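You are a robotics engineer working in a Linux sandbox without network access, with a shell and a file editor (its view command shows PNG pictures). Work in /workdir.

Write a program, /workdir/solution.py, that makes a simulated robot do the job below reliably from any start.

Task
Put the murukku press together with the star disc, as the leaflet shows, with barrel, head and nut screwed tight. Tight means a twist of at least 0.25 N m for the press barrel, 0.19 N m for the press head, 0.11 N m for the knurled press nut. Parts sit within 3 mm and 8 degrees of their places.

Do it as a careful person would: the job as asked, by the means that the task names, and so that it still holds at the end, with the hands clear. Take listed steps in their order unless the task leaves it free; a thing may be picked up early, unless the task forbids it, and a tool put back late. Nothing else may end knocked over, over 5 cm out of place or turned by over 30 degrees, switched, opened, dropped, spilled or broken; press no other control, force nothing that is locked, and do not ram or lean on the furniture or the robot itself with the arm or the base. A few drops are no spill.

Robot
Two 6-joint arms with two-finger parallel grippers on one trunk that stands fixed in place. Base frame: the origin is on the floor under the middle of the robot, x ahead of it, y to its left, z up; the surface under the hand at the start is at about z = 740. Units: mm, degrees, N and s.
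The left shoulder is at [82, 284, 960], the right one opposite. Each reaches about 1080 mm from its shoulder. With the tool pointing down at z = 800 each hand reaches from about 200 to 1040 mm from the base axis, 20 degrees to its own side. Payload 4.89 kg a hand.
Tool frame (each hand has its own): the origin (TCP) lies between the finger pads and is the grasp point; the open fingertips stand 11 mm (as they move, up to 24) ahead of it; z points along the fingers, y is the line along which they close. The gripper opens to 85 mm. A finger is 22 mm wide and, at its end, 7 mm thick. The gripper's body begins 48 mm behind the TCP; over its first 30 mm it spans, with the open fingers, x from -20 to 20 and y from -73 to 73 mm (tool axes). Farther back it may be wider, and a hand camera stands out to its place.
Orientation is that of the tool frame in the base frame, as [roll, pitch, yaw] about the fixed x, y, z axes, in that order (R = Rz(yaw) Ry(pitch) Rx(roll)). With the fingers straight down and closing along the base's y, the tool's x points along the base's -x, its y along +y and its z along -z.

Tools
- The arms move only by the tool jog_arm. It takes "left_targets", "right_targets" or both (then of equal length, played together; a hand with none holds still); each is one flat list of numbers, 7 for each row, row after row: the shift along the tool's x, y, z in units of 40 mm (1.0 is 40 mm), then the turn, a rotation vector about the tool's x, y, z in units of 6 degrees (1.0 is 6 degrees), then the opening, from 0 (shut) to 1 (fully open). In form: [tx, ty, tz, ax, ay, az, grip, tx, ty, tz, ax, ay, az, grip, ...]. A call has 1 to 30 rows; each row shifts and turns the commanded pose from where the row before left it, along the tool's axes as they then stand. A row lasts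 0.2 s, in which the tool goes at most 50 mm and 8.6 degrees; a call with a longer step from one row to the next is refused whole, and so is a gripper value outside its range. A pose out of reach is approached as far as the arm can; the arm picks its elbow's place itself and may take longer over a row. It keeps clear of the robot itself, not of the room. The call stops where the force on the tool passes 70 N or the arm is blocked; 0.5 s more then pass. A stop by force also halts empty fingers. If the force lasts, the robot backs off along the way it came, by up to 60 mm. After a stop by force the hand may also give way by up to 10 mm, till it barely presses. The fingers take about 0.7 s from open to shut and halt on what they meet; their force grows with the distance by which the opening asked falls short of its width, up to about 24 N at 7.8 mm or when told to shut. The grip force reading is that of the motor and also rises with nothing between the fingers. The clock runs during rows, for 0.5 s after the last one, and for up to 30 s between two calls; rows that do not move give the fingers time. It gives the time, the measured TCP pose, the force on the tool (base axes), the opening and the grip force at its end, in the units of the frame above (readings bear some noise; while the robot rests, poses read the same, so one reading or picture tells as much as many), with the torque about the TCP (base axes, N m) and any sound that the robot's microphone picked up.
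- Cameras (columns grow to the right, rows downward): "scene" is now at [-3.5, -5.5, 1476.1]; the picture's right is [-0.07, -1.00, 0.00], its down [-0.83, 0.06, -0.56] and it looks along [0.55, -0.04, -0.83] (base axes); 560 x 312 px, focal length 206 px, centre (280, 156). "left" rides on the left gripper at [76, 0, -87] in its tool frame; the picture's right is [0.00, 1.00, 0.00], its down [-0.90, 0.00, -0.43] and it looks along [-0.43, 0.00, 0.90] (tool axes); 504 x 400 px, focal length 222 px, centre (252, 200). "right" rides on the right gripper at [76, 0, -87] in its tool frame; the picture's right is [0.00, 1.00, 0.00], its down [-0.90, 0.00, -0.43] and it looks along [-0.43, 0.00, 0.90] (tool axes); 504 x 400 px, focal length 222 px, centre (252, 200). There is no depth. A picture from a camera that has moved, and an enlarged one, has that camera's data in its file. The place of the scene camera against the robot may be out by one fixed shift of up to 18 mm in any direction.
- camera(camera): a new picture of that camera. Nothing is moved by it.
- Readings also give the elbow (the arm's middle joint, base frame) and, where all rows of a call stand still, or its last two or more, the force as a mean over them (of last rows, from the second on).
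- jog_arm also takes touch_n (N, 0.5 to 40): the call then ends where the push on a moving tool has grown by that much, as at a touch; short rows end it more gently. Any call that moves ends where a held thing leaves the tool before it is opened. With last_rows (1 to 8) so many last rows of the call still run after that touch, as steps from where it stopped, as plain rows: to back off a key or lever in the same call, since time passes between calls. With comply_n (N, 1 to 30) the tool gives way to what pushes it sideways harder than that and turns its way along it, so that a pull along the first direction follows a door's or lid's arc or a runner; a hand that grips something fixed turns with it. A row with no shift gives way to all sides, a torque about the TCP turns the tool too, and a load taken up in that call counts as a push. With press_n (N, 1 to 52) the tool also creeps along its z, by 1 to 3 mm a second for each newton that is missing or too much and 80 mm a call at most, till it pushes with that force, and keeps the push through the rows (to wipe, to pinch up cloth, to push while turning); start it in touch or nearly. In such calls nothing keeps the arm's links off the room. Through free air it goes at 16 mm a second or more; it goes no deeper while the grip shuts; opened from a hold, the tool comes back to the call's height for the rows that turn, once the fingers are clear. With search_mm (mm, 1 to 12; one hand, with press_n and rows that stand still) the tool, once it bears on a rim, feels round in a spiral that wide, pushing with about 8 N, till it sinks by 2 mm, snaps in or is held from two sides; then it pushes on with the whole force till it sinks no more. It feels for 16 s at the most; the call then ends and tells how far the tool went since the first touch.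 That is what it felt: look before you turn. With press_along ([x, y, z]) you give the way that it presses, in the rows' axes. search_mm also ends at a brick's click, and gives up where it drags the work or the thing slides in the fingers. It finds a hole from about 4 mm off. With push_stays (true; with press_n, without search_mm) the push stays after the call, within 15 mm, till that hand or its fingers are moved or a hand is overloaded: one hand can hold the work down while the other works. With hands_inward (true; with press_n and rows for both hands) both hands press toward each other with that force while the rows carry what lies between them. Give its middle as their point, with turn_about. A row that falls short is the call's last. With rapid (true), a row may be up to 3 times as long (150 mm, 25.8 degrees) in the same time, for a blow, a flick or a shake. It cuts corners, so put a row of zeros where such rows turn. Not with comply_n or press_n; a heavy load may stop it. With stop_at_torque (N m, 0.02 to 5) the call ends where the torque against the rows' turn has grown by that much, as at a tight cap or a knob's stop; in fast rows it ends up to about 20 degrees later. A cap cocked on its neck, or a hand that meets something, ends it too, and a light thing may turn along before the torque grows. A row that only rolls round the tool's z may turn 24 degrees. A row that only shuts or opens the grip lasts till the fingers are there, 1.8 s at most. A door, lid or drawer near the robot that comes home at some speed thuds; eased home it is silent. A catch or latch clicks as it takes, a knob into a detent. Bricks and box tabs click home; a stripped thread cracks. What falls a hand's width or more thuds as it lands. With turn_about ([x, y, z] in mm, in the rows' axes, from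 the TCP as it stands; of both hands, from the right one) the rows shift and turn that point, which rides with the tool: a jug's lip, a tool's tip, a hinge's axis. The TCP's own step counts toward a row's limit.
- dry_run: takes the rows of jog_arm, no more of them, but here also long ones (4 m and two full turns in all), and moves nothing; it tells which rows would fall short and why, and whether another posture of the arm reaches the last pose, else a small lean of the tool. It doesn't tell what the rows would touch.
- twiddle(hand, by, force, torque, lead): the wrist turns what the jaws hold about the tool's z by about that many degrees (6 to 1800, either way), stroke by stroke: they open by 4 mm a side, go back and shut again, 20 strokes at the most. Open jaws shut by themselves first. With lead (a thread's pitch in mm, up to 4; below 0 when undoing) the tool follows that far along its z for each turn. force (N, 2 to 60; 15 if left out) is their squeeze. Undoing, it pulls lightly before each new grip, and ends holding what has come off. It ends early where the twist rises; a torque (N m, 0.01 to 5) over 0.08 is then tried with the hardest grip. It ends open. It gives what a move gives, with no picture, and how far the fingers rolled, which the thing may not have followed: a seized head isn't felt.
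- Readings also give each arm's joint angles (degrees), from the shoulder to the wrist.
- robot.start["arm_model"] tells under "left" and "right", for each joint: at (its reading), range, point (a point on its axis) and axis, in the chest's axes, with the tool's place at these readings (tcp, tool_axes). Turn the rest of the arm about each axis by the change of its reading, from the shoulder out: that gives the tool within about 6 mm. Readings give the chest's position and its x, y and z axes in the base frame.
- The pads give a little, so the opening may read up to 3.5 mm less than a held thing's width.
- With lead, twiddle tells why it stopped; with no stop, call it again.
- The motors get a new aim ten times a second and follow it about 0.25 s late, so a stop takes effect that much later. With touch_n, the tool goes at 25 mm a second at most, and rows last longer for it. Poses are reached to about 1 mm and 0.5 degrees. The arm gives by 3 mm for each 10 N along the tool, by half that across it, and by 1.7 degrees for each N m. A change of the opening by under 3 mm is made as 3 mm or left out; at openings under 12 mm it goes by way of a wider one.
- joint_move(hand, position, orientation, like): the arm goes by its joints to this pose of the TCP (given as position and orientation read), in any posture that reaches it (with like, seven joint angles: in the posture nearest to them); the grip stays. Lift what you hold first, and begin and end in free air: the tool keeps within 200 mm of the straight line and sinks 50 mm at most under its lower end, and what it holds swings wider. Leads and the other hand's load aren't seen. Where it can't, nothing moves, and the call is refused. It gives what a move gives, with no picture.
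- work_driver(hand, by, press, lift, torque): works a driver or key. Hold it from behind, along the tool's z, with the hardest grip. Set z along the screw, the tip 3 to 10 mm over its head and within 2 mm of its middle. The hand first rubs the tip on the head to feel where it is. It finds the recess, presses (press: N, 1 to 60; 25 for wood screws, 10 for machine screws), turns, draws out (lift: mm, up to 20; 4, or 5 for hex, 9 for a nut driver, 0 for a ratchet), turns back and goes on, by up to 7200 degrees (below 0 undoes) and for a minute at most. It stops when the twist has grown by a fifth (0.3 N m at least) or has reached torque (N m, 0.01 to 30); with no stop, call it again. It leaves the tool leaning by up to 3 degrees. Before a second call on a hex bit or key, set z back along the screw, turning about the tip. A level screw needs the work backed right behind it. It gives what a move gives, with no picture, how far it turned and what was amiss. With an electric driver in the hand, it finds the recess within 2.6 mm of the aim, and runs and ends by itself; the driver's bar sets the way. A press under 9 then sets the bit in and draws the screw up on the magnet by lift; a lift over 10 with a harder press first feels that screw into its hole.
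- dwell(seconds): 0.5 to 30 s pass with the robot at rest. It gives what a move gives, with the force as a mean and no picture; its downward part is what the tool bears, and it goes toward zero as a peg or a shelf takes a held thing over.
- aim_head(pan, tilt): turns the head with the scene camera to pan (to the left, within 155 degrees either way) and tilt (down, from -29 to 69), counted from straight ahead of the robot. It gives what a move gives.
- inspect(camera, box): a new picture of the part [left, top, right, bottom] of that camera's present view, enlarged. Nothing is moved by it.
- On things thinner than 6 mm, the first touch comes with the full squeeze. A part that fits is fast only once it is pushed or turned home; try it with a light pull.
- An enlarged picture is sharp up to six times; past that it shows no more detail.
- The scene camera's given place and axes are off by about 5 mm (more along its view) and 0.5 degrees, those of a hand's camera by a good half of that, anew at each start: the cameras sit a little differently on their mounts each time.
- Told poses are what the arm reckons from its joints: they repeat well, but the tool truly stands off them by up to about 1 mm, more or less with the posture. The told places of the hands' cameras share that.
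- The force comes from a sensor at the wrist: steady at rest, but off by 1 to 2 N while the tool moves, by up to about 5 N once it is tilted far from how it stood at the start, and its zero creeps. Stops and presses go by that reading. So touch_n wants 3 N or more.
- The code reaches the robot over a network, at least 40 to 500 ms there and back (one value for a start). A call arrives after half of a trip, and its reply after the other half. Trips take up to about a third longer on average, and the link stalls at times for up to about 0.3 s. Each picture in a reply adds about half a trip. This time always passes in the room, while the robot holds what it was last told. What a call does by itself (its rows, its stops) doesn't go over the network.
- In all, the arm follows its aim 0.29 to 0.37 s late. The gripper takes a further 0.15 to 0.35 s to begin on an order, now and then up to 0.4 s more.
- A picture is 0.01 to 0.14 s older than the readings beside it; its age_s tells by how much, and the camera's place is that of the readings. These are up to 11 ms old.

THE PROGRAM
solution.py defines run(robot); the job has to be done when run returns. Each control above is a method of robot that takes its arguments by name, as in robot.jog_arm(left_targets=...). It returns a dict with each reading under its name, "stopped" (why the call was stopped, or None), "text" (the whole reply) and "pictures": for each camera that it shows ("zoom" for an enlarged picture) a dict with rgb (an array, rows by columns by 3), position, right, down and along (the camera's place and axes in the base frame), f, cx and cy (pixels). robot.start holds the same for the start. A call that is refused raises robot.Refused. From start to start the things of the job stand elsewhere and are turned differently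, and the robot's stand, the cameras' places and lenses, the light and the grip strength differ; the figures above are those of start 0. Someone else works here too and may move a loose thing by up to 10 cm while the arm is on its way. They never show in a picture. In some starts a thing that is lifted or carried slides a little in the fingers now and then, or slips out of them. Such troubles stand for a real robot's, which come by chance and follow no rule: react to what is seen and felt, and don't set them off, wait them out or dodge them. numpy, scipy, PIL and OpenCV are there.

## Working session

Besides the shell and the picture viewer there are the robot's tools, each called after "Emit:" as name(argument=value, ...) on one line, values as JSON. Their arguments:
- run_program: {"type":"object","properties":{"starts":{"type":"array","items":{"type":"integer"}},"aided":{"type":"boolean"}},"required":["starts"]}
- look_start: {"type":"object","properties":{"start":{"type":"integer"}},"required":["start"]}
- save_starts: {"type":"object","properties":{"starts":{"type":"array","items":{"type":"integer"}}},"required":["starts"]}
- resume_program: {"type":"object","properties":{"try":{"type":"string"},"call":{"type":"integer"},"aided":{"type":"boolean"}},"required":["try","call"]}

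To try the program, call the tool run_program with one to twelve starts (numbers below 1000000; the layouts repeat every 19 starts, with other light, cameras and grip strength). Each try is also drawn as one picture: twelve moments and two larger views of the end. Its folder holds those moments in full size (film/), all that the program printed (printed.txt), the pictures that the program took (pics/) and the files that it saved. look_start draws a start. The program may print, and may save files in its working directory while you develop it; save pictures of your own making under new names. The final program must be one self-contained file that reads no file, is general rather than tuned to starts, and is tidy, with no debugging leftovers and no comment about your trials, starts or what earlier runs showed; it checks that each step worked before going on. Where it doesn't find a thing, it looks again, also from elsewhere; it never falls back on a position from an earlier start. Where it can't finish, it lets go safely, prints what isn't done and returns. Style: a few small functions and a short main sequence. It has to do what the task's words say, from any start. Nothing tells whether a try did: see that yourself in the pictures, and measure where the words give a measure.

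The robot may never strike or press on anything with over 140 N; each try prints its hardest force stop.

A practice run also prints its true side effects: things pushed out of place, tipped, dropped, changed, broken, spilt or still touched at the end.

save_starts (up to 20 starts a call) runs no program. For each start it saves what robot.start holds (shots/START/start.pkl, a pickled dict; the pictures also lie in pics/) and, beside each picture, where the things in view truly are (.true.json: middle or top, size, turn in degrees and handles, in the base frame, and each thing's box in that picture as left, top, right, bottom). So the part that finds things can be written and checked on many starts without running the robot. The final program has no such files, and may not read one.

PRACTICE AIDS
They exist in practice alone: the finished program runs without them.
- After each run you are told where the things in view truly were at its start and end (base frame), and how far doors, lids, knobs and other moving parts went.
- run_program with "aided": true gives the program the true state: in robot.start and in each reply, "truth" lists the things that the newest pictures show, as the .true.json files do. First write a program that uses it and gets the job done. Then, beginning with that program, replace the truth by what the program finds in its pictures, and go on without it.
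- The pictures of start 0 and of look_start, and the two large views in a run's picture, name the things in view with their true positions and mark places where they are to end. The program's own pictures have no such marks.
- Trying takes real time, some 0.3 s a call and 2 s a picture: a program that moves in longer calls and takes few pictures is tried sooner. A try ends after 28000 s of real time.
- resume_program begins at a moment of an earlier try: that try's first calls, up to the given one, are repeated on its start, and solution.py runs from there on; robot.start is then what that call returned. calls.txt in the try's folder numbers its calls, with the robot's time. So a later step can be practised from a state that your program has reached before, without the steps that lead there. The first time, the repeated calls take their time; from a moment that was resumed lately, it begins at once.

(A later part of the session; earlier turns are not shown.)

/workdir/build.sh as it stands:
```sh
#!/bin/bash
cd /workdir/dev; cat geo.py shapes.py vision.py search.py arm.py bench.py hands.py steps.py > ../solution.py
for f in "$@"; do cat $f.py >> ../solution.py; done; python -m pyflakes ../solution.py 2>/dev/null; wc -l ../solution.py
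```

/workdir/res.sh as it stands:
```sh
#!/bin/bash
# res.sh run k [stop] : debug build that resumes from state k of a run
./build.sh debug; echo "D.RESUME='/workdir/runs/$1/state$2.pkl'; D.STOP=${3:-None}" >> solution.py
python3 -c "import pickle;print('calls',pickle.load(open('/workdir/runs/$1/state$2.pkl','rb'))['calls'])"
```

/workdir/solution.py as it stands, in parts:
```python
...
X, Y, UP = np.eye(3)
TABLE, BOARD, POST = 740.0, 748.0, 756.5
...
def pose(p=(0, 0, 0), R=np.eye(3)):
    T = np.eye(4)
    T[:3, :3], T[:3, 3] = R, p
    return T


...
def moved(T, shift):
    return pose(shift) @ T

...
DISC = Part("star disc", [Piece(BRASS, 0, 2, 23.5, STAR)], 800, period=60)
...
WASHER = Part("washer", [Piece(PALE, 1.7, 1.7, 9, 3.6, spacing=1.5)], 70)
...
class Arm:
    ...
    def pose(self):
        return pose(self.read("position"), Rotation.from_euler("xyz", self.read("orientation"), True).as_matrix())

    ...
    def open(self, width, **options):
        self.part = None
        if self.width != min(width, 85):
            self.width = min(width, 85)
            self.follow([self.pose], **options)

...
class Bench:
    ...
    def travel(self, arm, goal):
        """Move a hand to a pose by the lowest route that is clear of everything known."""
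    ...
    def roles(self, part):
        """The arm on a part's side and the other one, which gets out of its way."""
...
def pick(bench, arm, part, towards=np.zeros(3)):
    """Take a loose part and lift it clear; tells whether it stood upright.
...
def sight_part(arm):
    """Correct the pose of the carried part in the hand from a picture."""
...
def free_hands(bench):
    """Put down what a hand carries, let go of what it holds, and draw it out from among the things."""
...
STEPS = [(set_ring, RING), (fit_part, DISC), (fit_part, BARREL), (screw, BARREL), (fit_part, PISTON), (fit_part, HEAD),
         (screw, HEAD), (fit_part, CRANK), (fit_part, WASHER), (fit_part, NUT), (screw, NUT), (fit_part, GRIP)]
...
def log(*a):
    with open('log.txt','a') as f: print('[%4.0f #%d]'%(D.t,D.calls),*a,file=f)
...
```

```bash
cd /workdir && cat dev/steps.py dev/debug.py dev/ins.sh
```

```text
# ---------------------------------------------------------------- screwing

# The twist asked for and the one aimed at; the push, the twist that ends the running in and its most strokes;
# how the other hand holds the press (heights from the table); and the hold for the last turn.
Thread = namedtuple("Thread", "tight aim push snug strokes steady hold")
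THREADS = {BARREL: Thread(0.25, 0.35, 8, 0.14, 5, Hold(16.3, 9.5, 57, (62,)), Hold(88, 9, 48, (0,))),
           HEAD: Thread(0.19, 0.33, 6, 0.12, 5, Hold(47, 12, 48, (70,)), Hold(5, 11, 57, (-50,))),
           NUT: Thread(0.11, 0.145, 4, 0.08, 10, Hold(91, 11, 57, (72,)), TOP_HOLDS[NUT])}


def steady(bench, arm, hold):
    """Take hold of the press from the arm's own side."""
    def way(hand):
        return [hand, back(hand, 28), back(hand, 55)]

    if arm.width:
        bench.park(bench.other(arm))
        arm.open(85)
        grips = [(abs(aside) / 4, hold_pose(hold, (aside - 102) * arm.sign, hold.leans[0])) for aside in range(-45, 46, 9)]
        hand, grip = bench.choose(arm, [(cost, pose(bench.site) @ T, T) for cost, T in grips], 85, way, bench.fitted)
        bench.travel(arm, back(hand, 55))
        bench.sight_press(arm, hold.height + 10)
        close_in(arm, pose(bench.site) @ grip, hold.width)


def seated(bench, part):
    return pose(bench.site + FITS[part].seat * UP)


def run_in(bench, arm, part):
    """Spin a part down its thread from above, stroke by stroke, until it resists."""
    thread, hold = THREADS[part], TOP_HOLDS[part]
    hand = hold_pose(hold, 180, 0)
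    arm.open(hold.width + 14)
    bench.travel(arm, back(seated(bench, part) @ hand, 35))
    arm.roll(arm.roll_to(-165 * arm.sense), 20)
    bench.sight_press(arm, min(FITS[part].seat + hold.height, 110))
    for stroke in range(thread.strokes):
        arm.roll(arm.roll_to(-165 * arm.sense), 20)
        goal = seated(bench, part) @ hold_pose(hold, bearing(arm.pose[:3, 0]), 0)
        if stroke:
            arm.go(goal)
            arm.grip(hold.width)
        else:
            close_in(arm, goal, hold.width)
        stopped = arm.roll(330, 12, press_n=thread.push, stop_at_torque=thread.snug)
        arm.open(hold.width + 14)
        if stopped:
            break
    bench.places[part] = seated(bench, part)
    release(arm)


def tighten(bench, arm, part):
    """Turn a part in small steps until a wrist measures a twist well over the one asked for.

    A leaning hand's reading drifts as it swings; there the hand that holds the press measures."""
    thread = THREADS[part]
    hold, lean = thread.hold, thread.hold.leans[0]
    hand = hold_pose(hold, bearing(bench.other(arm).pose[:3, 0]) + 20, lean)
    meter, sign = (bench.other(arm), -1) if lean else (arm, 1)
    arm.open(hold.width + 16)
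    bench.travel(arm, back(seated(bench, part) @ hand, 40))
    bench.sight_press(arm, min(FITS[part].seat + hold.height, 110))
    zero = np.mean([meter.rest().twist(bench.site) for _ in range(5)])
    close_in(arm, seated(bench, part) @ hand, hold.width)
    twists = [0, 0]
    while len(twists) < 22 and np.mean(twists[-3:]) < thread.aim:
        arm.swing(bench.site, -UP, 2.4, 1.2)
        twists.append(sign * (meter.twist(bench.site) - zero))
    release(arm, 16)
    if np.mean(twists[-3:]) < 1.15 * thread.tight:
        raise Trouble(f"the {part.name} does not come tight")


# ---------------------------------------------------------------- the job

def calibrate_hand(bench, arm):
    """Measure how a hand's camera sits, from pictures of the ring taken with the hand turned three ways."""
    pictures = []
    bench.park(bench.other(arm))
    arm.open(85)
    for azimuth, height, aside in (190, 60, 0), (190, 100, -50), (100, 60, 0), (100, 100, 50), (280, 60, 0), (280, 100, 50):
        bench.travel(arm, pose(bench.site + height * UP, tool(azimuth * arm.sign)) @ pose(aside * Y))
        pictures.append(arm.close_up(bench.site + 9 * UP, 55))
    score, T = search(RING, pictures[:1], bench.site, 18, 2, [TABLE])
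    if score < 0.2:
        raise Trouble("the ring is not where it was put")
    error, T = calibrate(RING, pose(T[:3, 3] * [1, 1, 0] + TABLE * UP), pictures)
    if min(merit(RING, T, [picture]) for picture in pictures) < 0.15:
        raise Trouble("the pictures of the ring disagree")
    arm.error = error
    bench.shift_press(T[:3, 3] - bench.site)


def set_ring(bench, ring):
    """Stand the ring in the open between the two hands, and use it to check their cameras."""
    bench.fitted.clear()
    if DISC not in bench.places:
        bench.survey()
    if DISC not in bench.places:
        raise Trouble("the star disc is nowhere to be seen")
    bench.site = bench.middle(DISC) * [1, 1, 0] + [130, -250, TABLE]
    arm, other = bench.roles(ring)
    pick(bench, arm, ring)
    put(bench, arm, [bench.site], [0])
    bench.fitted.append(ring)
    bench.places[ring], bench.worker = pose(bench.site), arm
    calibrate_hand(bench, arm)
    calibrate_hand(bench, other)


def check_seat(bench, part):
    """See that a part sits in its place; if it doesn't, it counts as loose again."""
    if not (sits(bench, bench.worker, part) or sits(bench, bench.worker, part)):
        bench.fitted.remove(part)
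        raise Trouble(f"the {part.name} does not sit in its place")


def fit_part(bench, part):
    """Fetch a part, stand it up first if it lies, put it in its place and see that it sits there.

    Only one end of the barrel has the ring's thread: the other one sinks too deep, and is turned up."""
    *_, stop, end = FITS[part]
    for _ in range(5):
        if part in bench.fitted:
            return check_seat(bench, part)
        if part is BARREL and DISC not in bench.fitted:
            fit_part(bench, DISC)
        arm, other = bench.roles(part)
        if part is GRIP:
            steady(bench, other, THREADS[NUT].steady)
        if not pick(bench, arm, part):
            put_aside(bench, arm)
            continue
        height, R = insert(bench, arm, part)
        if part is BARREL and height < stop - 1.8:
            arm.go(moved(arm.pose, 25 * UP), 5)
            turn_over(bench, arm)
            bench.worker = arm
            check_seat(bench, DISC)
            continue
        bench.places[part], bench.worker = pose(seat(bench, part) + (stop if part in THREADS else end) * UP, R), arm
        bench.fitted.append(part)
        release(arm, 7 if part is PISTON else 12)
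    raise Trouble(f"the {part.name} does not catch the thread")


def screw(bench, part):
    """Run a part in, then tighten it while the other hand holds the press."""
    if part not in bench.fitted:
        fit_part(bench, part)
    arm, other = bench.worker, bench.other(bench.worker)
    bench.park(other)
    if part is NUT:
        steady(bench, other, THREADS[part].steady)
    run_in(bench, arm, part)
    steady(bench, other, THREADS[part].steady)
    tighten(bench, arm, part)
    release(other, 30)
    bench.park(other)
    if not sits(bench, arm, part):
        raise Trouble(f"the {part.name} is not screwed down")
    if part is NUT:
        sight_crank(bench, arm)


def free_hands(bench):
    """Put down what a hand carries, let go of what it holds, and draw it out from among the things."""
    for arm in sorted(bench.arms, key=lambda arm: arm.part is not None):
        if arm.part and arm.rest().read("opening") < 8:
            bench.places[arm.part] = pose(arm.pose[:3, 3] * [1, 1, 0] + TABLE * UP)
            arm.open(85)
        if arm.part in SIDE_HOLDS:
            put_aside(bench, arm)
        elif arm.part:
            set_down(bench, arm, arm.taken_at)
        elif not arm.width or gaps(bench.obstacles(arm), arm.boxes(), arm.pose).min() < 12:
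            release(arm, 16)


def attempt(bench, step, part, tries=5):
    for again in range(tries):
        try:
            free_hands(bench)
            if again and bench.fitted and step is not withdraw:
                bench.find_press()
            if again == 2 and step is not withdraw:
                bench.survey()
            step(bench, part)
            return True
        except Trouble as trouble:
            print(f"{step.__name__} ({part.name}): {trouble}")
    return False


def withdraw(bench, _):
    for arm in bench.arms if bench.fitted else []:
        bench.park(arm)


STEPS = [(set_ring, RING), (fit_part, DISC), (fit_part, BARREL), (screw, BARREL), (fit_part, PISTON), (fit_part, HEAD),
         (screw, HEAD), (fit_part, CRANK), (fit_part, WASHER), (fit_part, NUT), (screw, NUT), (fit_part, GRIP)]


def run(robot):
    bench, steps = Bench(robot), list(STEPS)
    while steps and attempt(bench, *steps[0]):
        del steps[0]
    attempt(bench, withdraw, RING)
    print("Not done: " + ", ".join(f"{step.__name__} ({part.name})" for step, part in steps) if steps else "Done.")
# DEBUG
import pickle, sys, time, os
cv2.setNumThreads(1)
np.set_printoptions(precision=1, suppress=True, linewidth=200)
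TN={'ring':'press ring','star disc':'star disc','barrel':'press barrel','piston':'press piston','head':'press head','crank':'press crank','washer':'press washer','nut':'knurled press nut','grip':'crank grip'}
ALL=[RING,DISC,HEAD,BARREL,*SPARES,PISTON,CRANK,NUT,GRIP,WASHER,LEAFLET]
class D: truth={}; t=0; calls=0; n=0; bench=None; step=''; RESUME=None; STOP=None
def log(*a):
    with open('log.txt','a') as f: print('[%4.0f #%d]'%(D.t,D.calls),*a,file=f)
def tr(part):
    t=D.truth.get(TN.get(part.name))
    return t and np.array(t['centre'],float)
def err(part,T):
    c=tr(part)
    return '' if c is None else 'est-true %s tilt %.1f/%s'%(apply(T,part.middle)-c,tilt(T),D.truth[TN[part.name]]['tilt'])
_call=Arm.call
def call(a,name,**k):
    D.calls+=1; r=_call(a,name,**k); D.t=r.get('time',D.t)
    for t in r.get('truth') or []:
        o=D.truth.get(t['name'])
        if o and t['name'] not in [TN.get(p.name) for p in D.bench.fitted+[x.part for x in D.bench.arms if x.part]] and t['name']!='towel' and np.linalg.norm(np.subtract(o['centre'],t['centre']))>4: log('   MOVED',t['name'],o['centre'],'->',t['centre'],'tilt',t['tilt'])
        D.truth[t['name']]=t
    if name=='jog_arm':
        opts={x:v for x,v in k.items() if 'targets' not in x}
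        extra=' | '.join(l for l in r['text'].split('\n') if l and 'joints allow' not in l and not l.startswith('hardest') and not l.startswith(('right_','left_','chest','head pan','time','stopped','truth')))[:150]
        if r['stopped'] or extra or 'press_n' in opts or 'stop_at_torque' in opts:
            log('     jog',a.side[0],sys._getframe(3).f_code.co_name,*opts.values(),a.read('position'),'F',a.read('contact_force'),'Tz %.2f'%a.read('ft_torque')[2],'op',a.read('opening'),'q7 %.0f'%a.read('joint angles')[6],'STOP '+r['stopped'][11:70] if r['stopped'] else '',extra)
    return r
Arm.call=call
def overlay(p,part,T,others=()):
    im=p.shot['rgb'][...,::-1].astype(np.float32)/255; im=(np.clip(im/np.percentile(im,99),0,1)**.7*255).astype(np.uint8)
    fr=p.layers(1)[-1].real<.5; im[fr,0]=np.minimum(255,im[fr,0].astype(int)+50)
    for q in p.outline(part,T,others)[1]:
        if abs(q)<3000: cv2.circle(im,(int(q.real*8),int(q.imag*8)),8,(0,255,0),-1,cv2.LINE_AA,3)
    return im
def keep(tag,part,T0,T,pictures,args=(),others=()):
    D.n+=1; os.makedirs('dbg',exist_ok=True); name='dbg/%03d_%s_%s'%(D.n,tag,part.name.replace(' ',''))
    cv2.imwrite(name+'.jpg',np.hstack([overlay(p,part,T,others) for p in pictures]))
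    ps=[(dict(p.shot,rgb=cv2.imencode('.jpg',p.shot['rgb'],[1,97])[1]),p.hand,p.covers,p.eye,p.axes,(p.shot['rgb']/(p.rgb+1e-6)).reshape(-1,3).max(0)) for p in pictures]
    b=D.bench
    pickle.dump(dict(tag=tag,part=part.name,T0=T0,T=T,pics=ps,args=args,others=[(o.name,U) for o,U in others],truth=D.truth,step=D.step,fitted=[(p.name,b.places[p]) for p in b.fitted]),open(name+'.pkl','wb'))
    return D.n
_fit=fit
def fit(part,T,pictures,doubt,others=(),reach=2.5,axes=np.eye(3)):
    R,s=_fit(part,T,pictures,doubt,others,reach,axes); who=sys._getframe(1).f_code.co_name
    if who not in ('<listcomp>','search','still_there','<genexpr>'):
        n=keep(who,part,T,R,pictures,(doubt,reach,axes),others)
        e=err(part,R) if part.name!='press' else '' if tr(RING) is None else 'est-true %s'%(R[:2,3]-tr([p for p in (RING,BARREL,HEAD) if p in D.bench.fitted][-1])[:2])
        log('   fit%d'%n,who,part.name,'sup %.2f'%s,'shift',apply(R,part.middle)-apply(T,part.middle),'turn %.1f'%np.linalg.norm(rotvec(R[:3,:3]@T[:3,:3].T)),e)
    return R,s
_search=search
def search(part,pictures,*a):
    s,T=_search(part,pictures,*a); who=sys._getframe(1).f_code.co_name
    if who!='finds':
        n=keep(who,part,pose(np.r_[a[0],0][:3]),pose() if T is None else T,pictures,a[1:4]); log('   search%d'%n,who,part.name,'%.2f'%s,'' if T is None else '%s %s'%(apply(T,part.middle),err(part,T)))
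    return s,T
_cal=calibrate
def calibrate(part,T,pictures):
    e,R=_cal(part,T,pictures); n=keep('calib',part,T,R,pictures); log('   calib%d'%n,e[:3],np.round(e[3:],2).tolist(),[round(float(merit(part,R,[p])),2) for p in pictures],err(part,R)); return e,R
def wrap(owner,name,after=None):
    f=globals()[name] if owner is None else getattr(owner,name)
    def g(*a,**k):
        if not after: log(' ',name,*[x.name if isinstance(x,Part) else x.side for x in a if isinstance(x,(Part,Arm))])
        r=f(*a,**k)
        if after: after(r,*a)
        return r
    g.__name__=name
    globals().__setitem__(name,g) if owner is None else setattr(owner,name,g)
for n in ('pick','insert','sits','steady','run_in','tighten','set_down','calibrate_hand','turn_over'): wrap(None,n)
wrap(Bench,'survey')
def updated(r,b,*a):
    s=' '.join('%s:%s'%(p.name[:2],'-' if p not in b.places else '%.0f'%np.linalg.norm(b.middle(p)-tr(p)) if tr(p) is not None else '%d,%d'%tuple(b.middle(p)[:2])) for p in ALL if p not in b.fitted)
    log('   update',s)
wrap(Bench,'update',updated)
def chosen(r,b,arm,*a):
    if len(a)>3 or arm.part: T=r[0]; log('   choose',T[:3,3],'az %.0f lean %.0f'%(bearing(T[:3,0]),np.degrees(np.arccos(-T[2,2]*.99999))*np.sign(T[2,0])))
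wrap(Bench,'choose',chosen)
wrap(Arm,'grip',lambda r,a,w:log('     grip',a.side[0],a.read('position'),'op',a.read('opening'),'f',a.read('grip_force'),'F',a.read('contact_force')))
_tw=Arm.twist; D.tw=[]
wrap(Arm,'twist',lambda r,a,p:D.tw.append('%.2f'%r))
wrap(None,'insert',lambda r,*a:log('   height %.1f'%r[0]))
wrap(Arm,'open',lambda r,a,w:D.tw and (log('     twists',*D.tw),D.tw.clear()) or a.width and sys._getframe(2).f_code.co_name=='release' and log('     let go',a.side[0],a.read('position'),'op',a.read('opening')))
_print=print
def print(*a,**k):
    if 'file' not in k: log('!!!',*a)
    _print(*a,**k)
_attempt=attempt
def attempt(b,step,part,*a):
    D.bench=b; D.step=step.__name__+' '+part.name; k=STEPS.index((step,part)) if (step,part) in STEPS else 99
    if D.RESUME:
        S=pickle.load(open(D.RESUME,'rb'))
        if k<S['k']: return True
        D.RESUME=None; b.places={ALL[i]:T for i,T in S['places'].items()}; b.fitted=[ALL[i] for i in S['fitted']]; b.site=S['site']; b.worker=b.arms[S['worker']]; D.calls=S['calls']
        for x,v in zip(b.arms,S['arms']): x.error,x.tint,x.width=v
    if D.STOP is not None and D.STOP<k<99: return False
    log('STEP',k,D.step,'cpu %.0f'%time.process_time())
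    pickle.dump(dict(k=k,calls=D.calls,places={ALL.index(p):T for p,T in b.places.items()},fitted=[ALL.index(p) for p in b.fitted],site=b.site,worker=int(getattr(b,'worker',0) is b.arms[1]),arms=[(x.error,x.tint,x.width) for x in b.arms]),open('state%d.pkl'%k,'wb'))
    r=_attempt(b,step,part,*a)
    if tr(RING) is not None: log('  truth',' '.join('%s %s t%s'%(p.name[:2],tr(p)-tr(RING)*[1,1,0]-TABLE*UP-[0,0,p.middle[2]],D.truth[TN[p.name]]['tilt']) for p in b.fitted[-2:] if tr(p) is not None))
    return r
#!/bin/bash
# ins.sh run-prefix : insertion tries, twists and troubles per start
for d in runs/$1_start*; do echo -n "${d##*start}: "; awk '/  insert/{printf " %s", substr($NF,1,2)} /jog . insert.*STOP/{printf "."} /  height/{printf "%.0f", $NF} /twists/{printf " [%d:%s,%s,%s]", NF-7,$(NF-2),$(NF-1),$NF} /turn_over/{printf " FLIP"} /leant|blocked/{printf " LEANT"} /!!!/{printf " !"}' $d/log.txt; echo; grep -h MOVED $d/log.txt | awk '{print "      ", $0}' | grep -v "crank grip\|piston" | cut -c1-120; sed 's/^/    > /' $d/printed.txt; done
```

```bash
cd /workdir && sed -i 's/jog \. insert\.\*STOP/jog . lower.*STOP/' dev/ins.sh && ./build.sh && time python3 dev/fake.py "range(0,19)" 2>&1 | tail -25
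```

```text
1268 ../solution.py
0 Done. 1 t=975 calls=552 pics=196 cpu=21 riH- gap3 az-111 lean62 q7 58
1 Done. 1 t=976 calls=561 pics=196 cpu=21 riH- gap3 az-102 lean62 q7 87
2 Done. 1 t=962 calls=548 pics=196 cpu=20 riH- gap3 az102 lean62 q7 83
3 Done. 1 t=978 calls=558 pics=196 cpu=20 riH- gap3 az-129 lean62 q7 50
4 Done. 1 t=970 calls=551 pics=196 cpu=20 riH- gap3 az-102 lean62 q7 72
5 Done. 1 t=956 calls=547 pics=196 cpu=21 riH- gap3 az102 lean62 q7 85
6 Done. 1 t=986 calls=554 pics=196 cpu=22 riH- gap3 az-111 lean62 q7 68
7 Done. 1 t=981 calls=553 pics=196 cpu=22 riH- gap3 az-102 lean62 q7 86
8 Done. 1 t=975 calls=555 pics=196 cpu=22 riH- gap3 az-120 lean62 q7 47
9 Done. 1 t=975 calls=559 pics=196 cpu=21 riH- gap3 az-111 lean62 q7 89
10 Done. 1 t=966 calls=552 pics=196 cpu=22 riH- gap3 az-102 lean62 q7 73
11 Done. 1 t=972 calls=551 pics=196 cpu=21 riH- gap3 az-93 lean62 q7 90
12 Done. 1 t=930 calls=529 pics=191 cpu=18 riH- gap3 az-111 lean62 q7 66
13 Done. 1 t=977 calls=556 pics=196 cpu=21 riH- gap3 az-102 lean62 q7 92
14 Done. 1 t=964 calls=550 pics=196 cpu=21 riH- gap3 az102 lean62 q7 82
15 Done. 1 t=967 calls=553 pics=196 cpu=21 riH- gap3 az-120 lean62 q7 50
16 Done. 1 t=966 calls=550 pics=196 cpu=21 riH- gap3 az102 lean62 q7 90
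17 Done. 1 t=968 calls=551 pics=196 cpu=21 ba- gap10 az-140 lean30 q7 31; riH- gap3 az-102 lean62 q7 82
18 Done. 1 t=962 calls=547 pics=196 cpu=22 riH- gap3 az102 lean62 q7 91
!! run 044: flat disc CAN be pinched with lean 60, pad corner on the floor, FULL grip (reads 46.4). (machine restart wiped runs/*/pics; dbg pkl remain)
real	6m36.518s
user	6m34.262s
sys	0m2.320s
```

```bash
cd /workdir && cut -c1-200 runs/045_start22/log.txt | tail -70
```

```text
[ 283 #192]    update st:1 he:6 ba:3 sp:433,32 sp:345,93 pi:259 cr:3 nu:468,-354 gr:3 wa:1 le:705,151
[ 283 #192]    search12 look star disc 0.74 [404.1 -16.1 741.6] est-true [ 0.1 -0.1  0.6] tilt 1.0/0
[ 283 #196]    choose [407.5  -6.3 761.5] az -109 lean 56
[ 290 #199]    fit13 pick star disc sup 0.66 shift [ 0.2  0.  -0.3] turn 1.2 est-true [ 0.2 -0.1  0.2] tilt 1.1/0
[ 290 #199]    fit14 pick star disc sup 0.67 shift [0.3 0.2 0.4] turn 0.4 est-true [0.5 0.1 0.7] tilt 1.4/0
[ 295 #201]      jog l pinch 3 [407.4  -6.7 760.6] F [ 0.7 -0.9  0.3] Tz -0.05 op 55.1 q7 80 STOP row 12 (left hand): the force on the tool changed by as muc 
[ 297 #202]      grip l [407.5  -6.4 761.6] op 45.6 f 26.8 F [-0.5 -0.1  3.3]
[ 298 #203]   insert left star disc
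[ 298 #205]    choose [475.6 -54.6 785.6] az -91 lean 55
[ 302 #207]    fit15 sight_part star disc sup 0.60 shift [0.1 0.1 0.4] turn 0.2 est-true [0.3 0.4 0.6] tilt 0.5/1
[ 302 #208]    fit16 sight_press press sup 0.61 shift [-0.7  0.6  0. ] turn 0.0 est-true [-0.2  0.1]
[ 304 #210]    fit17 sight_part star disc sup 0.60 shift [0.1 0.2 0.2] turn 0.2 est-true [0.2 0.6 0.5] tilt 0.3/1
[ 304 #211]    fit18 sight_press press sup 0.57 shift [-0.1  0.2  0. ] turn 0.0 est-true [-0.3  0.3]
[ 309 #214]      jog l lower 3 [474.8 -53.4 779.6] F [ 1.1 -0.8  0.5] Tz -0.03 op 45.6 q7 118 STOP row 11 (left hand): the force on the tool changed by as muc 
[ 309 #214]    height 18.6
[ 311 #215]      let go l [474.8 -53.4 779.5] op 57.8
[ 312 #216]   sits left star disc
[ 318 #221]    fit19 sight_press press sup 0.46 shift [-0.6 -0.2  0. ] turn 0.0 est-true [-0.8  0. ]
[ 320 #224]    fit20 sight_press press sup 0.46 shift [ 0.1 -0.   0. ] turn 0.0 est-true [-0.7  0. ]
[ 320 #225]    fit21 sits star disc sup 0.49 shift [0.2 0.5 1.3] turn 3.2 est-true [-0.6  0.5  1.3] tilt 3.1/0
[ 320 #225]   pick left washer
[ 324 #233]    update he:6 ba:3 sp:431,26 sp:345,93 pi:259 cr:3 nu:468,-354 gr:3 wa:1 le:705,151
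[ 324 #233]    search22 look washer 0.71 [434.8 135.5 757.5] est-true [-0.2  0.5  0.5] tilt 0.2/0
[ 324 #237]    choose [434.8 135.5 774.4] az 180 lean 0
[ 329 #240]    fit23 pick washer sup 0.73 shift [-0.1 -0.1  0.6] turn 0.5 est-true [-0.3  0.5  1.1] tilt 0.5/0
[ 329 #240]    fit24 pick washer sup 0.68 shift [ 0.2 -0.1 -0. ] turn 0.1 est-true [-0.1  0.4  1.1] tilt 0.5/0
[ 335 #243]      grip l [434.4 135.2 775.5] op 17.9 f 26.9 F [-0.5 -0.1  0.4]
[ 337 #245]    fit25 sight_part washer sup 0.56 shift [-0.  -0.2  0. ] turn 0.3 est-true [-0.4  0.2  0.6] tilt 0.2/0
[ 342 #247]    MOVED press washer [426.0, -5.0, 891.0] -> [464.0, -73.0, 747.0] tilt 0
[ 342 #247]      jog l g [425.6  -4.2 909.8] F [-0.3  0.   0.5] Tz 0.02 op 84.7 q7 36  heard: thud
[ 342 #247]   pick left washer
[ 345 #255]    update he:6 ba:3 sp:432,32 sp:345,93 pi:259 cr:3 nu:468,-354 gr:3 wa:79 le:705,151
[ 345 #255]    search26 look washer 0.00 
[ 348 #263]    update he:6 ba:3 sp:431,32 sp:345,93 pi:259 cr:3 nu:468,-354 gr:3 wa:79 le:705,151
[ 348 #263]    search27 look washer 0.00 
[ 352 #271]    update he:6 ba:3 sp:431,32 sp:345,93 pi:259 cr:3 nu:468,-354 gr:3 wa:79 le:705,151
[ 352 #271]    search28 look washer 0.00 
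[ 352 #271] TROUBLE the washer is not where it was seen
[ 352 #271]   survey
[ 371 #295]    update he:2 ba:2 sp:343,95 sp:343,274 pi:2 cr:2 nu:2 gr:1 wa:- le:705,151
[ 371 #295] TROUBLE the washer is nowhere to be seen
[ 371 #295]   survey
[ 417 #319]    update he:4 ba:2 sp:344,95 sp:343,274 pi:2 cr:2 nu:2 gr:2 wa:- le:705,151
[ 417 #319] TROUBLE the washer is nowhere to be seen
[ 417 #319]   survey
[ 463 #343]    update he:3 ba:1 sp:343,95 sp:343,274 pi:3 cr:3 nu:2 gr:2 wa:- le:705,151
[ 463 #343] TROUBLE the washer is nowhere to be seen
[ 463 #343]   survey
[ 509 #367]    update he:7 ba:2 sp:344,95 sp:343,274 pi:2 cr:3 nu:2 gr:2 wa:- le:705,151
[ 509 #367] TROUBLE the washer is nowhere to be seen
[ 509 #367]   survey
[ 554 #391]    update he:3 ba:2 sp:343,95 sp:343,274 pi:2 cr:3 nu:2 gr:2 wa:- le:705,151
[ 554 #391] TROUBLE the washer is nowhere to be seen
[ 554 #391]   survey
[ 600 #415]    update he:5 ba:2 sp:343,95 sp:343,274 pi:2 cr:3 nu:2 gr:2 wa:370 le:705,151
[ 633 #417]   pick left washer
[ 638 #425]    update he:2 ba:2 sp:343,95 sp:343,274 pi:2 cr:3 nu:2 gr:2 wa:370 le:705,151
[ 638 #425]    search29 look washer 0.00 
[ 642 #433]    update he:2 ba:2 sp:343,95 sp:343,274 pi:2 cr:3 nu:2 gr:2 wa:370 le:705,151
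[ 642 #433]    search30 look washer 0.00 
[ 646 #441]    update he:2 ba:2 sp:343,95 sp:343,274 pi:2 cr:3 nu:2 gr:2 wa:370 le:705,151
[ 646 #441]    search31 look washer 0.00 
[ 646 #441] TROUBLE the washer is not where it was seen
[ 646 #441]   survey
[ 664 #465]    update he:2 ba:2 sp:343,95 sp:343,274 pi:2 cr:1 nu:2 gr:2 wa:- le:705,151
[ 664 #465] TROUBLE the washer is nowhere to be seen
[ 664 #465]   truth ri [0.  0.  0.1] t0 st [0. 0. 4.] t0
[ 664 #465] STEP 99 withdraw ring cpu 231
[ 699 #469]   truth ri [0.  0.  0.1] t0 st [0. 0. 4.] t0
[ 699 #469] !!! Not done: fit_part (barrel), screw (barrel), fit_part (piston), fit_part (head), screw (head), fit_part (crank), fit_part (washer), fit_part (nut), screw (nut), fit_part (grip)
```

```bash
cd /workdir && cat > dev/x2.py <<'E'
def drop(bench, arm, part, spot, h):
    bench.travel(arm, pose([*spot, TABLE+h]) @ pose(R=arm.pose[:3,:3] @ arm.in_hand[:3,:3]) @ np.linalg.inv(arm.in_hand))
    arm.open(85); bench.places[part] = pose([*spot, TABLE])
def trial(bench, part):
    s = bench.site[:2]
    for part, spots in [(WASHER, [s+[-70,60], s+[-80,290], s+[70,40], s+[-60,-80], s+[-70,60]])]:
        for spot in spots:
            for k in range(2):
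                try:
                    free_hands(bench)
                    arm,_ = bench.roles(part)
                    pick(bench, arm, part); sight_part(arm)
                    bench.travel(arm, moved(arm.pose, 150*UP)); sight_part(arm)
                    drop(bench, arm, part, spot, 40)
                    break
                except Trouble as t: log('TROUBLE', t)
            else: return
STEPS[1]=(trial,DISC)
E
./res.sh 034_start22 1 1; cat dev/x2.py >> solution.py
```

```text
1368 ../solution.py
calls 83
```

Emit:
resume_program(try="034_start22", call=158, aided=true)

```text
start 22: the program ran to its end; ended at 357 s after 159 calls; force stops 0; side effects: none; picture: runs/046_start22/film.png
truly, at the start (base frame, mm): press ring middle [479.0, -92.0, 749.0], turned 150.0 degrees; star disc middle [345.0, 185.0, 758.0], turned 90.0 degrees; press piston middle [428.0, 32.0, 760.0], turned 134.0 degrees; press crank middle [373.0, -491.0, 759.0], turned 27.0 degrees; press washer middle [435.0, 135.0, 757.0], turned 90.0 degrees; crank grip middle [436.0, -480.0, 754.0], turned 106.0 degrees; press barrel middle [522.0, 244.0, 772.0], turned 136.0 degrees; press head middle [243.0, 66.0, 761.0], turned 99.0 degrees; towel middle [698.0, -264.0, 763.0], its own corners [[757.0, -281.0, 741.0], [728.0, -358.0, 741.0], [728.0, -348.0, 750.0], [732.0, -147.0, 741.0]], 23% lying open; murukku press leaflet middle [731.0, 146.0, 873.0], turned -98.0 degrees; press disc board middle [430.0, 185.0, 748.0], turned -90.0 degrees; sieve disc middle [345.0, 95.0, 758.0], turned 90.0 degrees; ribbon disc middle [345.0, 275.0, 758.0], turned 90.0 degrees; press crank board middle [409.0, -368.0, 744.0], turned -95.0 degrees
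truly, at the end (base frame, mm): press ring middle [475.0, -64.0, 749.0], turned 135.0 degrees; star disc middle [396.0, 91.0, 749.0], turned 85.0 degrees; press piston middle [428.0, 32.0, 760.0], turned 134.0 degrees; press crank middle [373.0, -491.0, 759.0], turned 27.0 degrees; press washer middle [507.0, -46.0, 741.0], turned -66.0 degrees; crank grip middle [436.0, -480.0, 754.0], turned 106.0 degrees; press barrel middle [522.0, 244.0, 772.0], turned 136.0 degrees; press head middle [243.0, 67.0, 761.0], turned 99.0 degrees; knurled press nut middle [468.0, -353.0, 757.0], turned -82.0 degrees; press crank board middle [409.0, -368.0, 744.0], turned -95.0 degrees; press disc board middle [430.0, 185.0, 748.0], turned -90.0 degrees; ribbon disc middle [345.0, 275.0, 758.0], turned 90.0 degrees; sieve disc middle [345.0, 95.0, 758.0], turned 90.0 degrees; towel middle [698.0, -264.0, 763.0], its own corners [[757.0, -281.0, 741.0], [728.0, -358.0, 741.0], [728.0, -348.0, 750.0], [732.0, -147.0, 741.0]], 23% lying open; murukku press leaflet middle [731.0, 146.0, 873.0], turned -98.0 degrees
Not done: fit_part (barrel), screw (barrel), fit_part (piston), fit_part (head), screw (head), fit_part (crank), fit_part (washer), fit_part (nut), screw (nut), fit_part (grip)
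```

```bash
cd /workdir && cut -c1-190 runs/046_start22/log.txt | grep -v "update" | tail -90
```

```text
[   0 #83] STEP 1 trial star disc cpu 0
[   0 #83]   pick left washer
[ 193 #91]    search1 look washer 0.72 [434.6 135.4 757.9] est-true [-0.4  0.4  0.9] tilt 1.2/0
[ 193 #95]    choose [434.6 135.4 774.8] az 180 lean 0
[ 197 #98]    fit2 pick washer sup 0.75 shift [ 0. -0.  0.] turn 0.4 est-true [-0.4  0.4  0.9] tilt 0.4/0
[ 197 #98]    fit3 pick washer sup 0.69 shift [ 0.  -0.  -0.1] turn 0.0 est-true [-0.3  0.4  0.8] tilt 0.5/0
[ 204 #101]      grip l [434.4 135.7 774.8] op 17.9 f 26.6 F [-0.4  0.7  0.5]
[ 205 #103]    fit4 sight_part washer sup 0.54 shift [ 0.4 -0.1  0.1] turn 0.3 est-true [-0.2  0.8  0.9] tilt 0.2/0
[ 207 #105]    fit5 sight_part washer sup 0.61 shift [-0.2  0.2  0. ] turn 0.2 est-true [0.4 0.8 1. ] tilt 0.2/0
[ 212 #107]    MOVED press washer [405.0, -5.0, 781.0] -> [363.0, -34.0, 741.0] tilt 180
[ 212 #107]   pick left washer
[ 219 #123]    search6 look washer 0.49 [363.  -33.8 741.2] est-true [-0.   0.2  0.2] tilt 1.7/180
[ 219 #127]    choose [366.2 -21.7 762. ] az -105 lean 56
[ 226 #130]    fit7 pick washer sup 0.61 shift [-0.1 -0.2  0.5] turn 0.4 est-true [-0.1  0.   0.7] tilt 0.4/180
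[ 226 #130]    fit8 pick washer sup 0.64 shift [ 0.2 -0.2 -0. ] turn 0.0 est-true [ 0.1 -0.2  0.7] tilt 0.4/180
[ 232 #132]      jog l pinch 3 [366.  -22.1 762.8] F [ 0.5 -0.6  0.3] Tz 0.01 op 25.5 q7 94 STOP row 11 (left hand): the force on the tool changed by as muc 
[ 233 #133]      grip l [366. -22. 763.] op 17.1 f 26.7 F [ 0.3 -0.4  1. ]
[ 235 #135]    fit9 sight_part washer sup 0.55 shift [ 0.2  0.2 -0.4] turn 0.5 est-true [-0.4  0.1  0.4] tilt 0.5/180
[ 237 #137]    fit10 sight_part washer sup 0.55 shift [-0.1 -0.4  0.2] turn 0.6 est-true [-0.3 -0.2 -0.4] tilt 1.0/180
[ 243 #139]    MOVED press washer [395.0, 226.0, 781.0] -> [396.0, 226.0, 749.0] tilt 180
[ 243 #139]      let go l [397.9 237.7 802.7] op 85.1
[ 245 #140]   pick left washer
[ 250 #148]    search11 look washer 0.77 [395.5 226.2 749.6] est-true [-0.5  0.2  0.6] tilt 1.4/180
[ 250 #152]    choose [395.5 213.1 769.5] az 90 lean 60
[ 258 #155]    fit12 pick washer sup 0.73 shift [0.  0.  0.1] turn 0.3 est-true [-0.5  0.2  0.7] tilt 0.3/180
[ 258 #155]    fit13 pick washer sup 0.69 shift [ 0.2  0.1 -0.1] turn 0.0 est-true [-0.3  0.3  0.6] tilt 0.3/180
[ 264 #157]      jog l pinch 3 [396.1 212.6 769.6] F [-0.3  2.9 -0.2] Tz -0.13 op 25.8 q7 -34 STOP row 11 (left hand): the force on the tool changed by as muc 
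[ 265 #158]      grip l [395.9 212.5 770. ] op 17.9 f 26.1 F [-1.1  3.4  1.9]
[ 266 #160]    fit14 sight_part washer sup 0.63 shift [ 0.2 -0.2 -0.3] turn 0.1 est-true [-0.8 -0.3 -0.2] tilt 0.3/180
[ 268 #162]    fit15 sight_part washer sup 0.62 shift [-0.2 -0.1 -0. ] turn 0.4 est-true [-0.5  0.6 -0.1] tilt 0.5/180
[ 274 #164]    MOVED press washer [546.0, -24.0, 781.0] -> [507.0, -46.0, 741.0] tilt 180
[ 274 #164]      let go l [545.9 -37.3 802.2] op 84.7
[ 276 #165]      let go r [ 478.2 -375.2  835.1] op 85.1
[ 277 #166]   pick left washer
[ 288 #182]    search16 look washer 0.00 
[ 292 #190]    search17 look washer 0.00 
[ 292 #190] TROUBLE the washer is not where it was seen
[ 292 #190]   survey
[ 342 #216]   pick left washer
[ 346 #224]    search18 look washer 0.00 
[ 350 #232]    search19 look washer 0.00 
[ 354 #240]    search20 look washer 0.00 
[ 354 #240] TROUBLE the washer is not where it was seen
[ 354 #240]   truth ri [0.  0.  0.1] t0
[ 354 #240] STEP 99 withdraw ring cpu 52
[ 357 #242]   truth ri [0.  0.  0.1] t0
[ 357 #242] !!! Not done: fit_part (barrel), screw (barrel), fit_part (piston), fit_part (head), screw (head), fit_part (crank), fit_part (washer), fit_part (nut), screw (nut), fit_part (gri
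```

```bash
cd /workdir && ./build.sh debug && df -h /workdir | tail -1 && du -sh runs
```

```text
1368 ../solution.py
/dev/vda        252G  2.6G   79G   4% /
1.1G	runs
```

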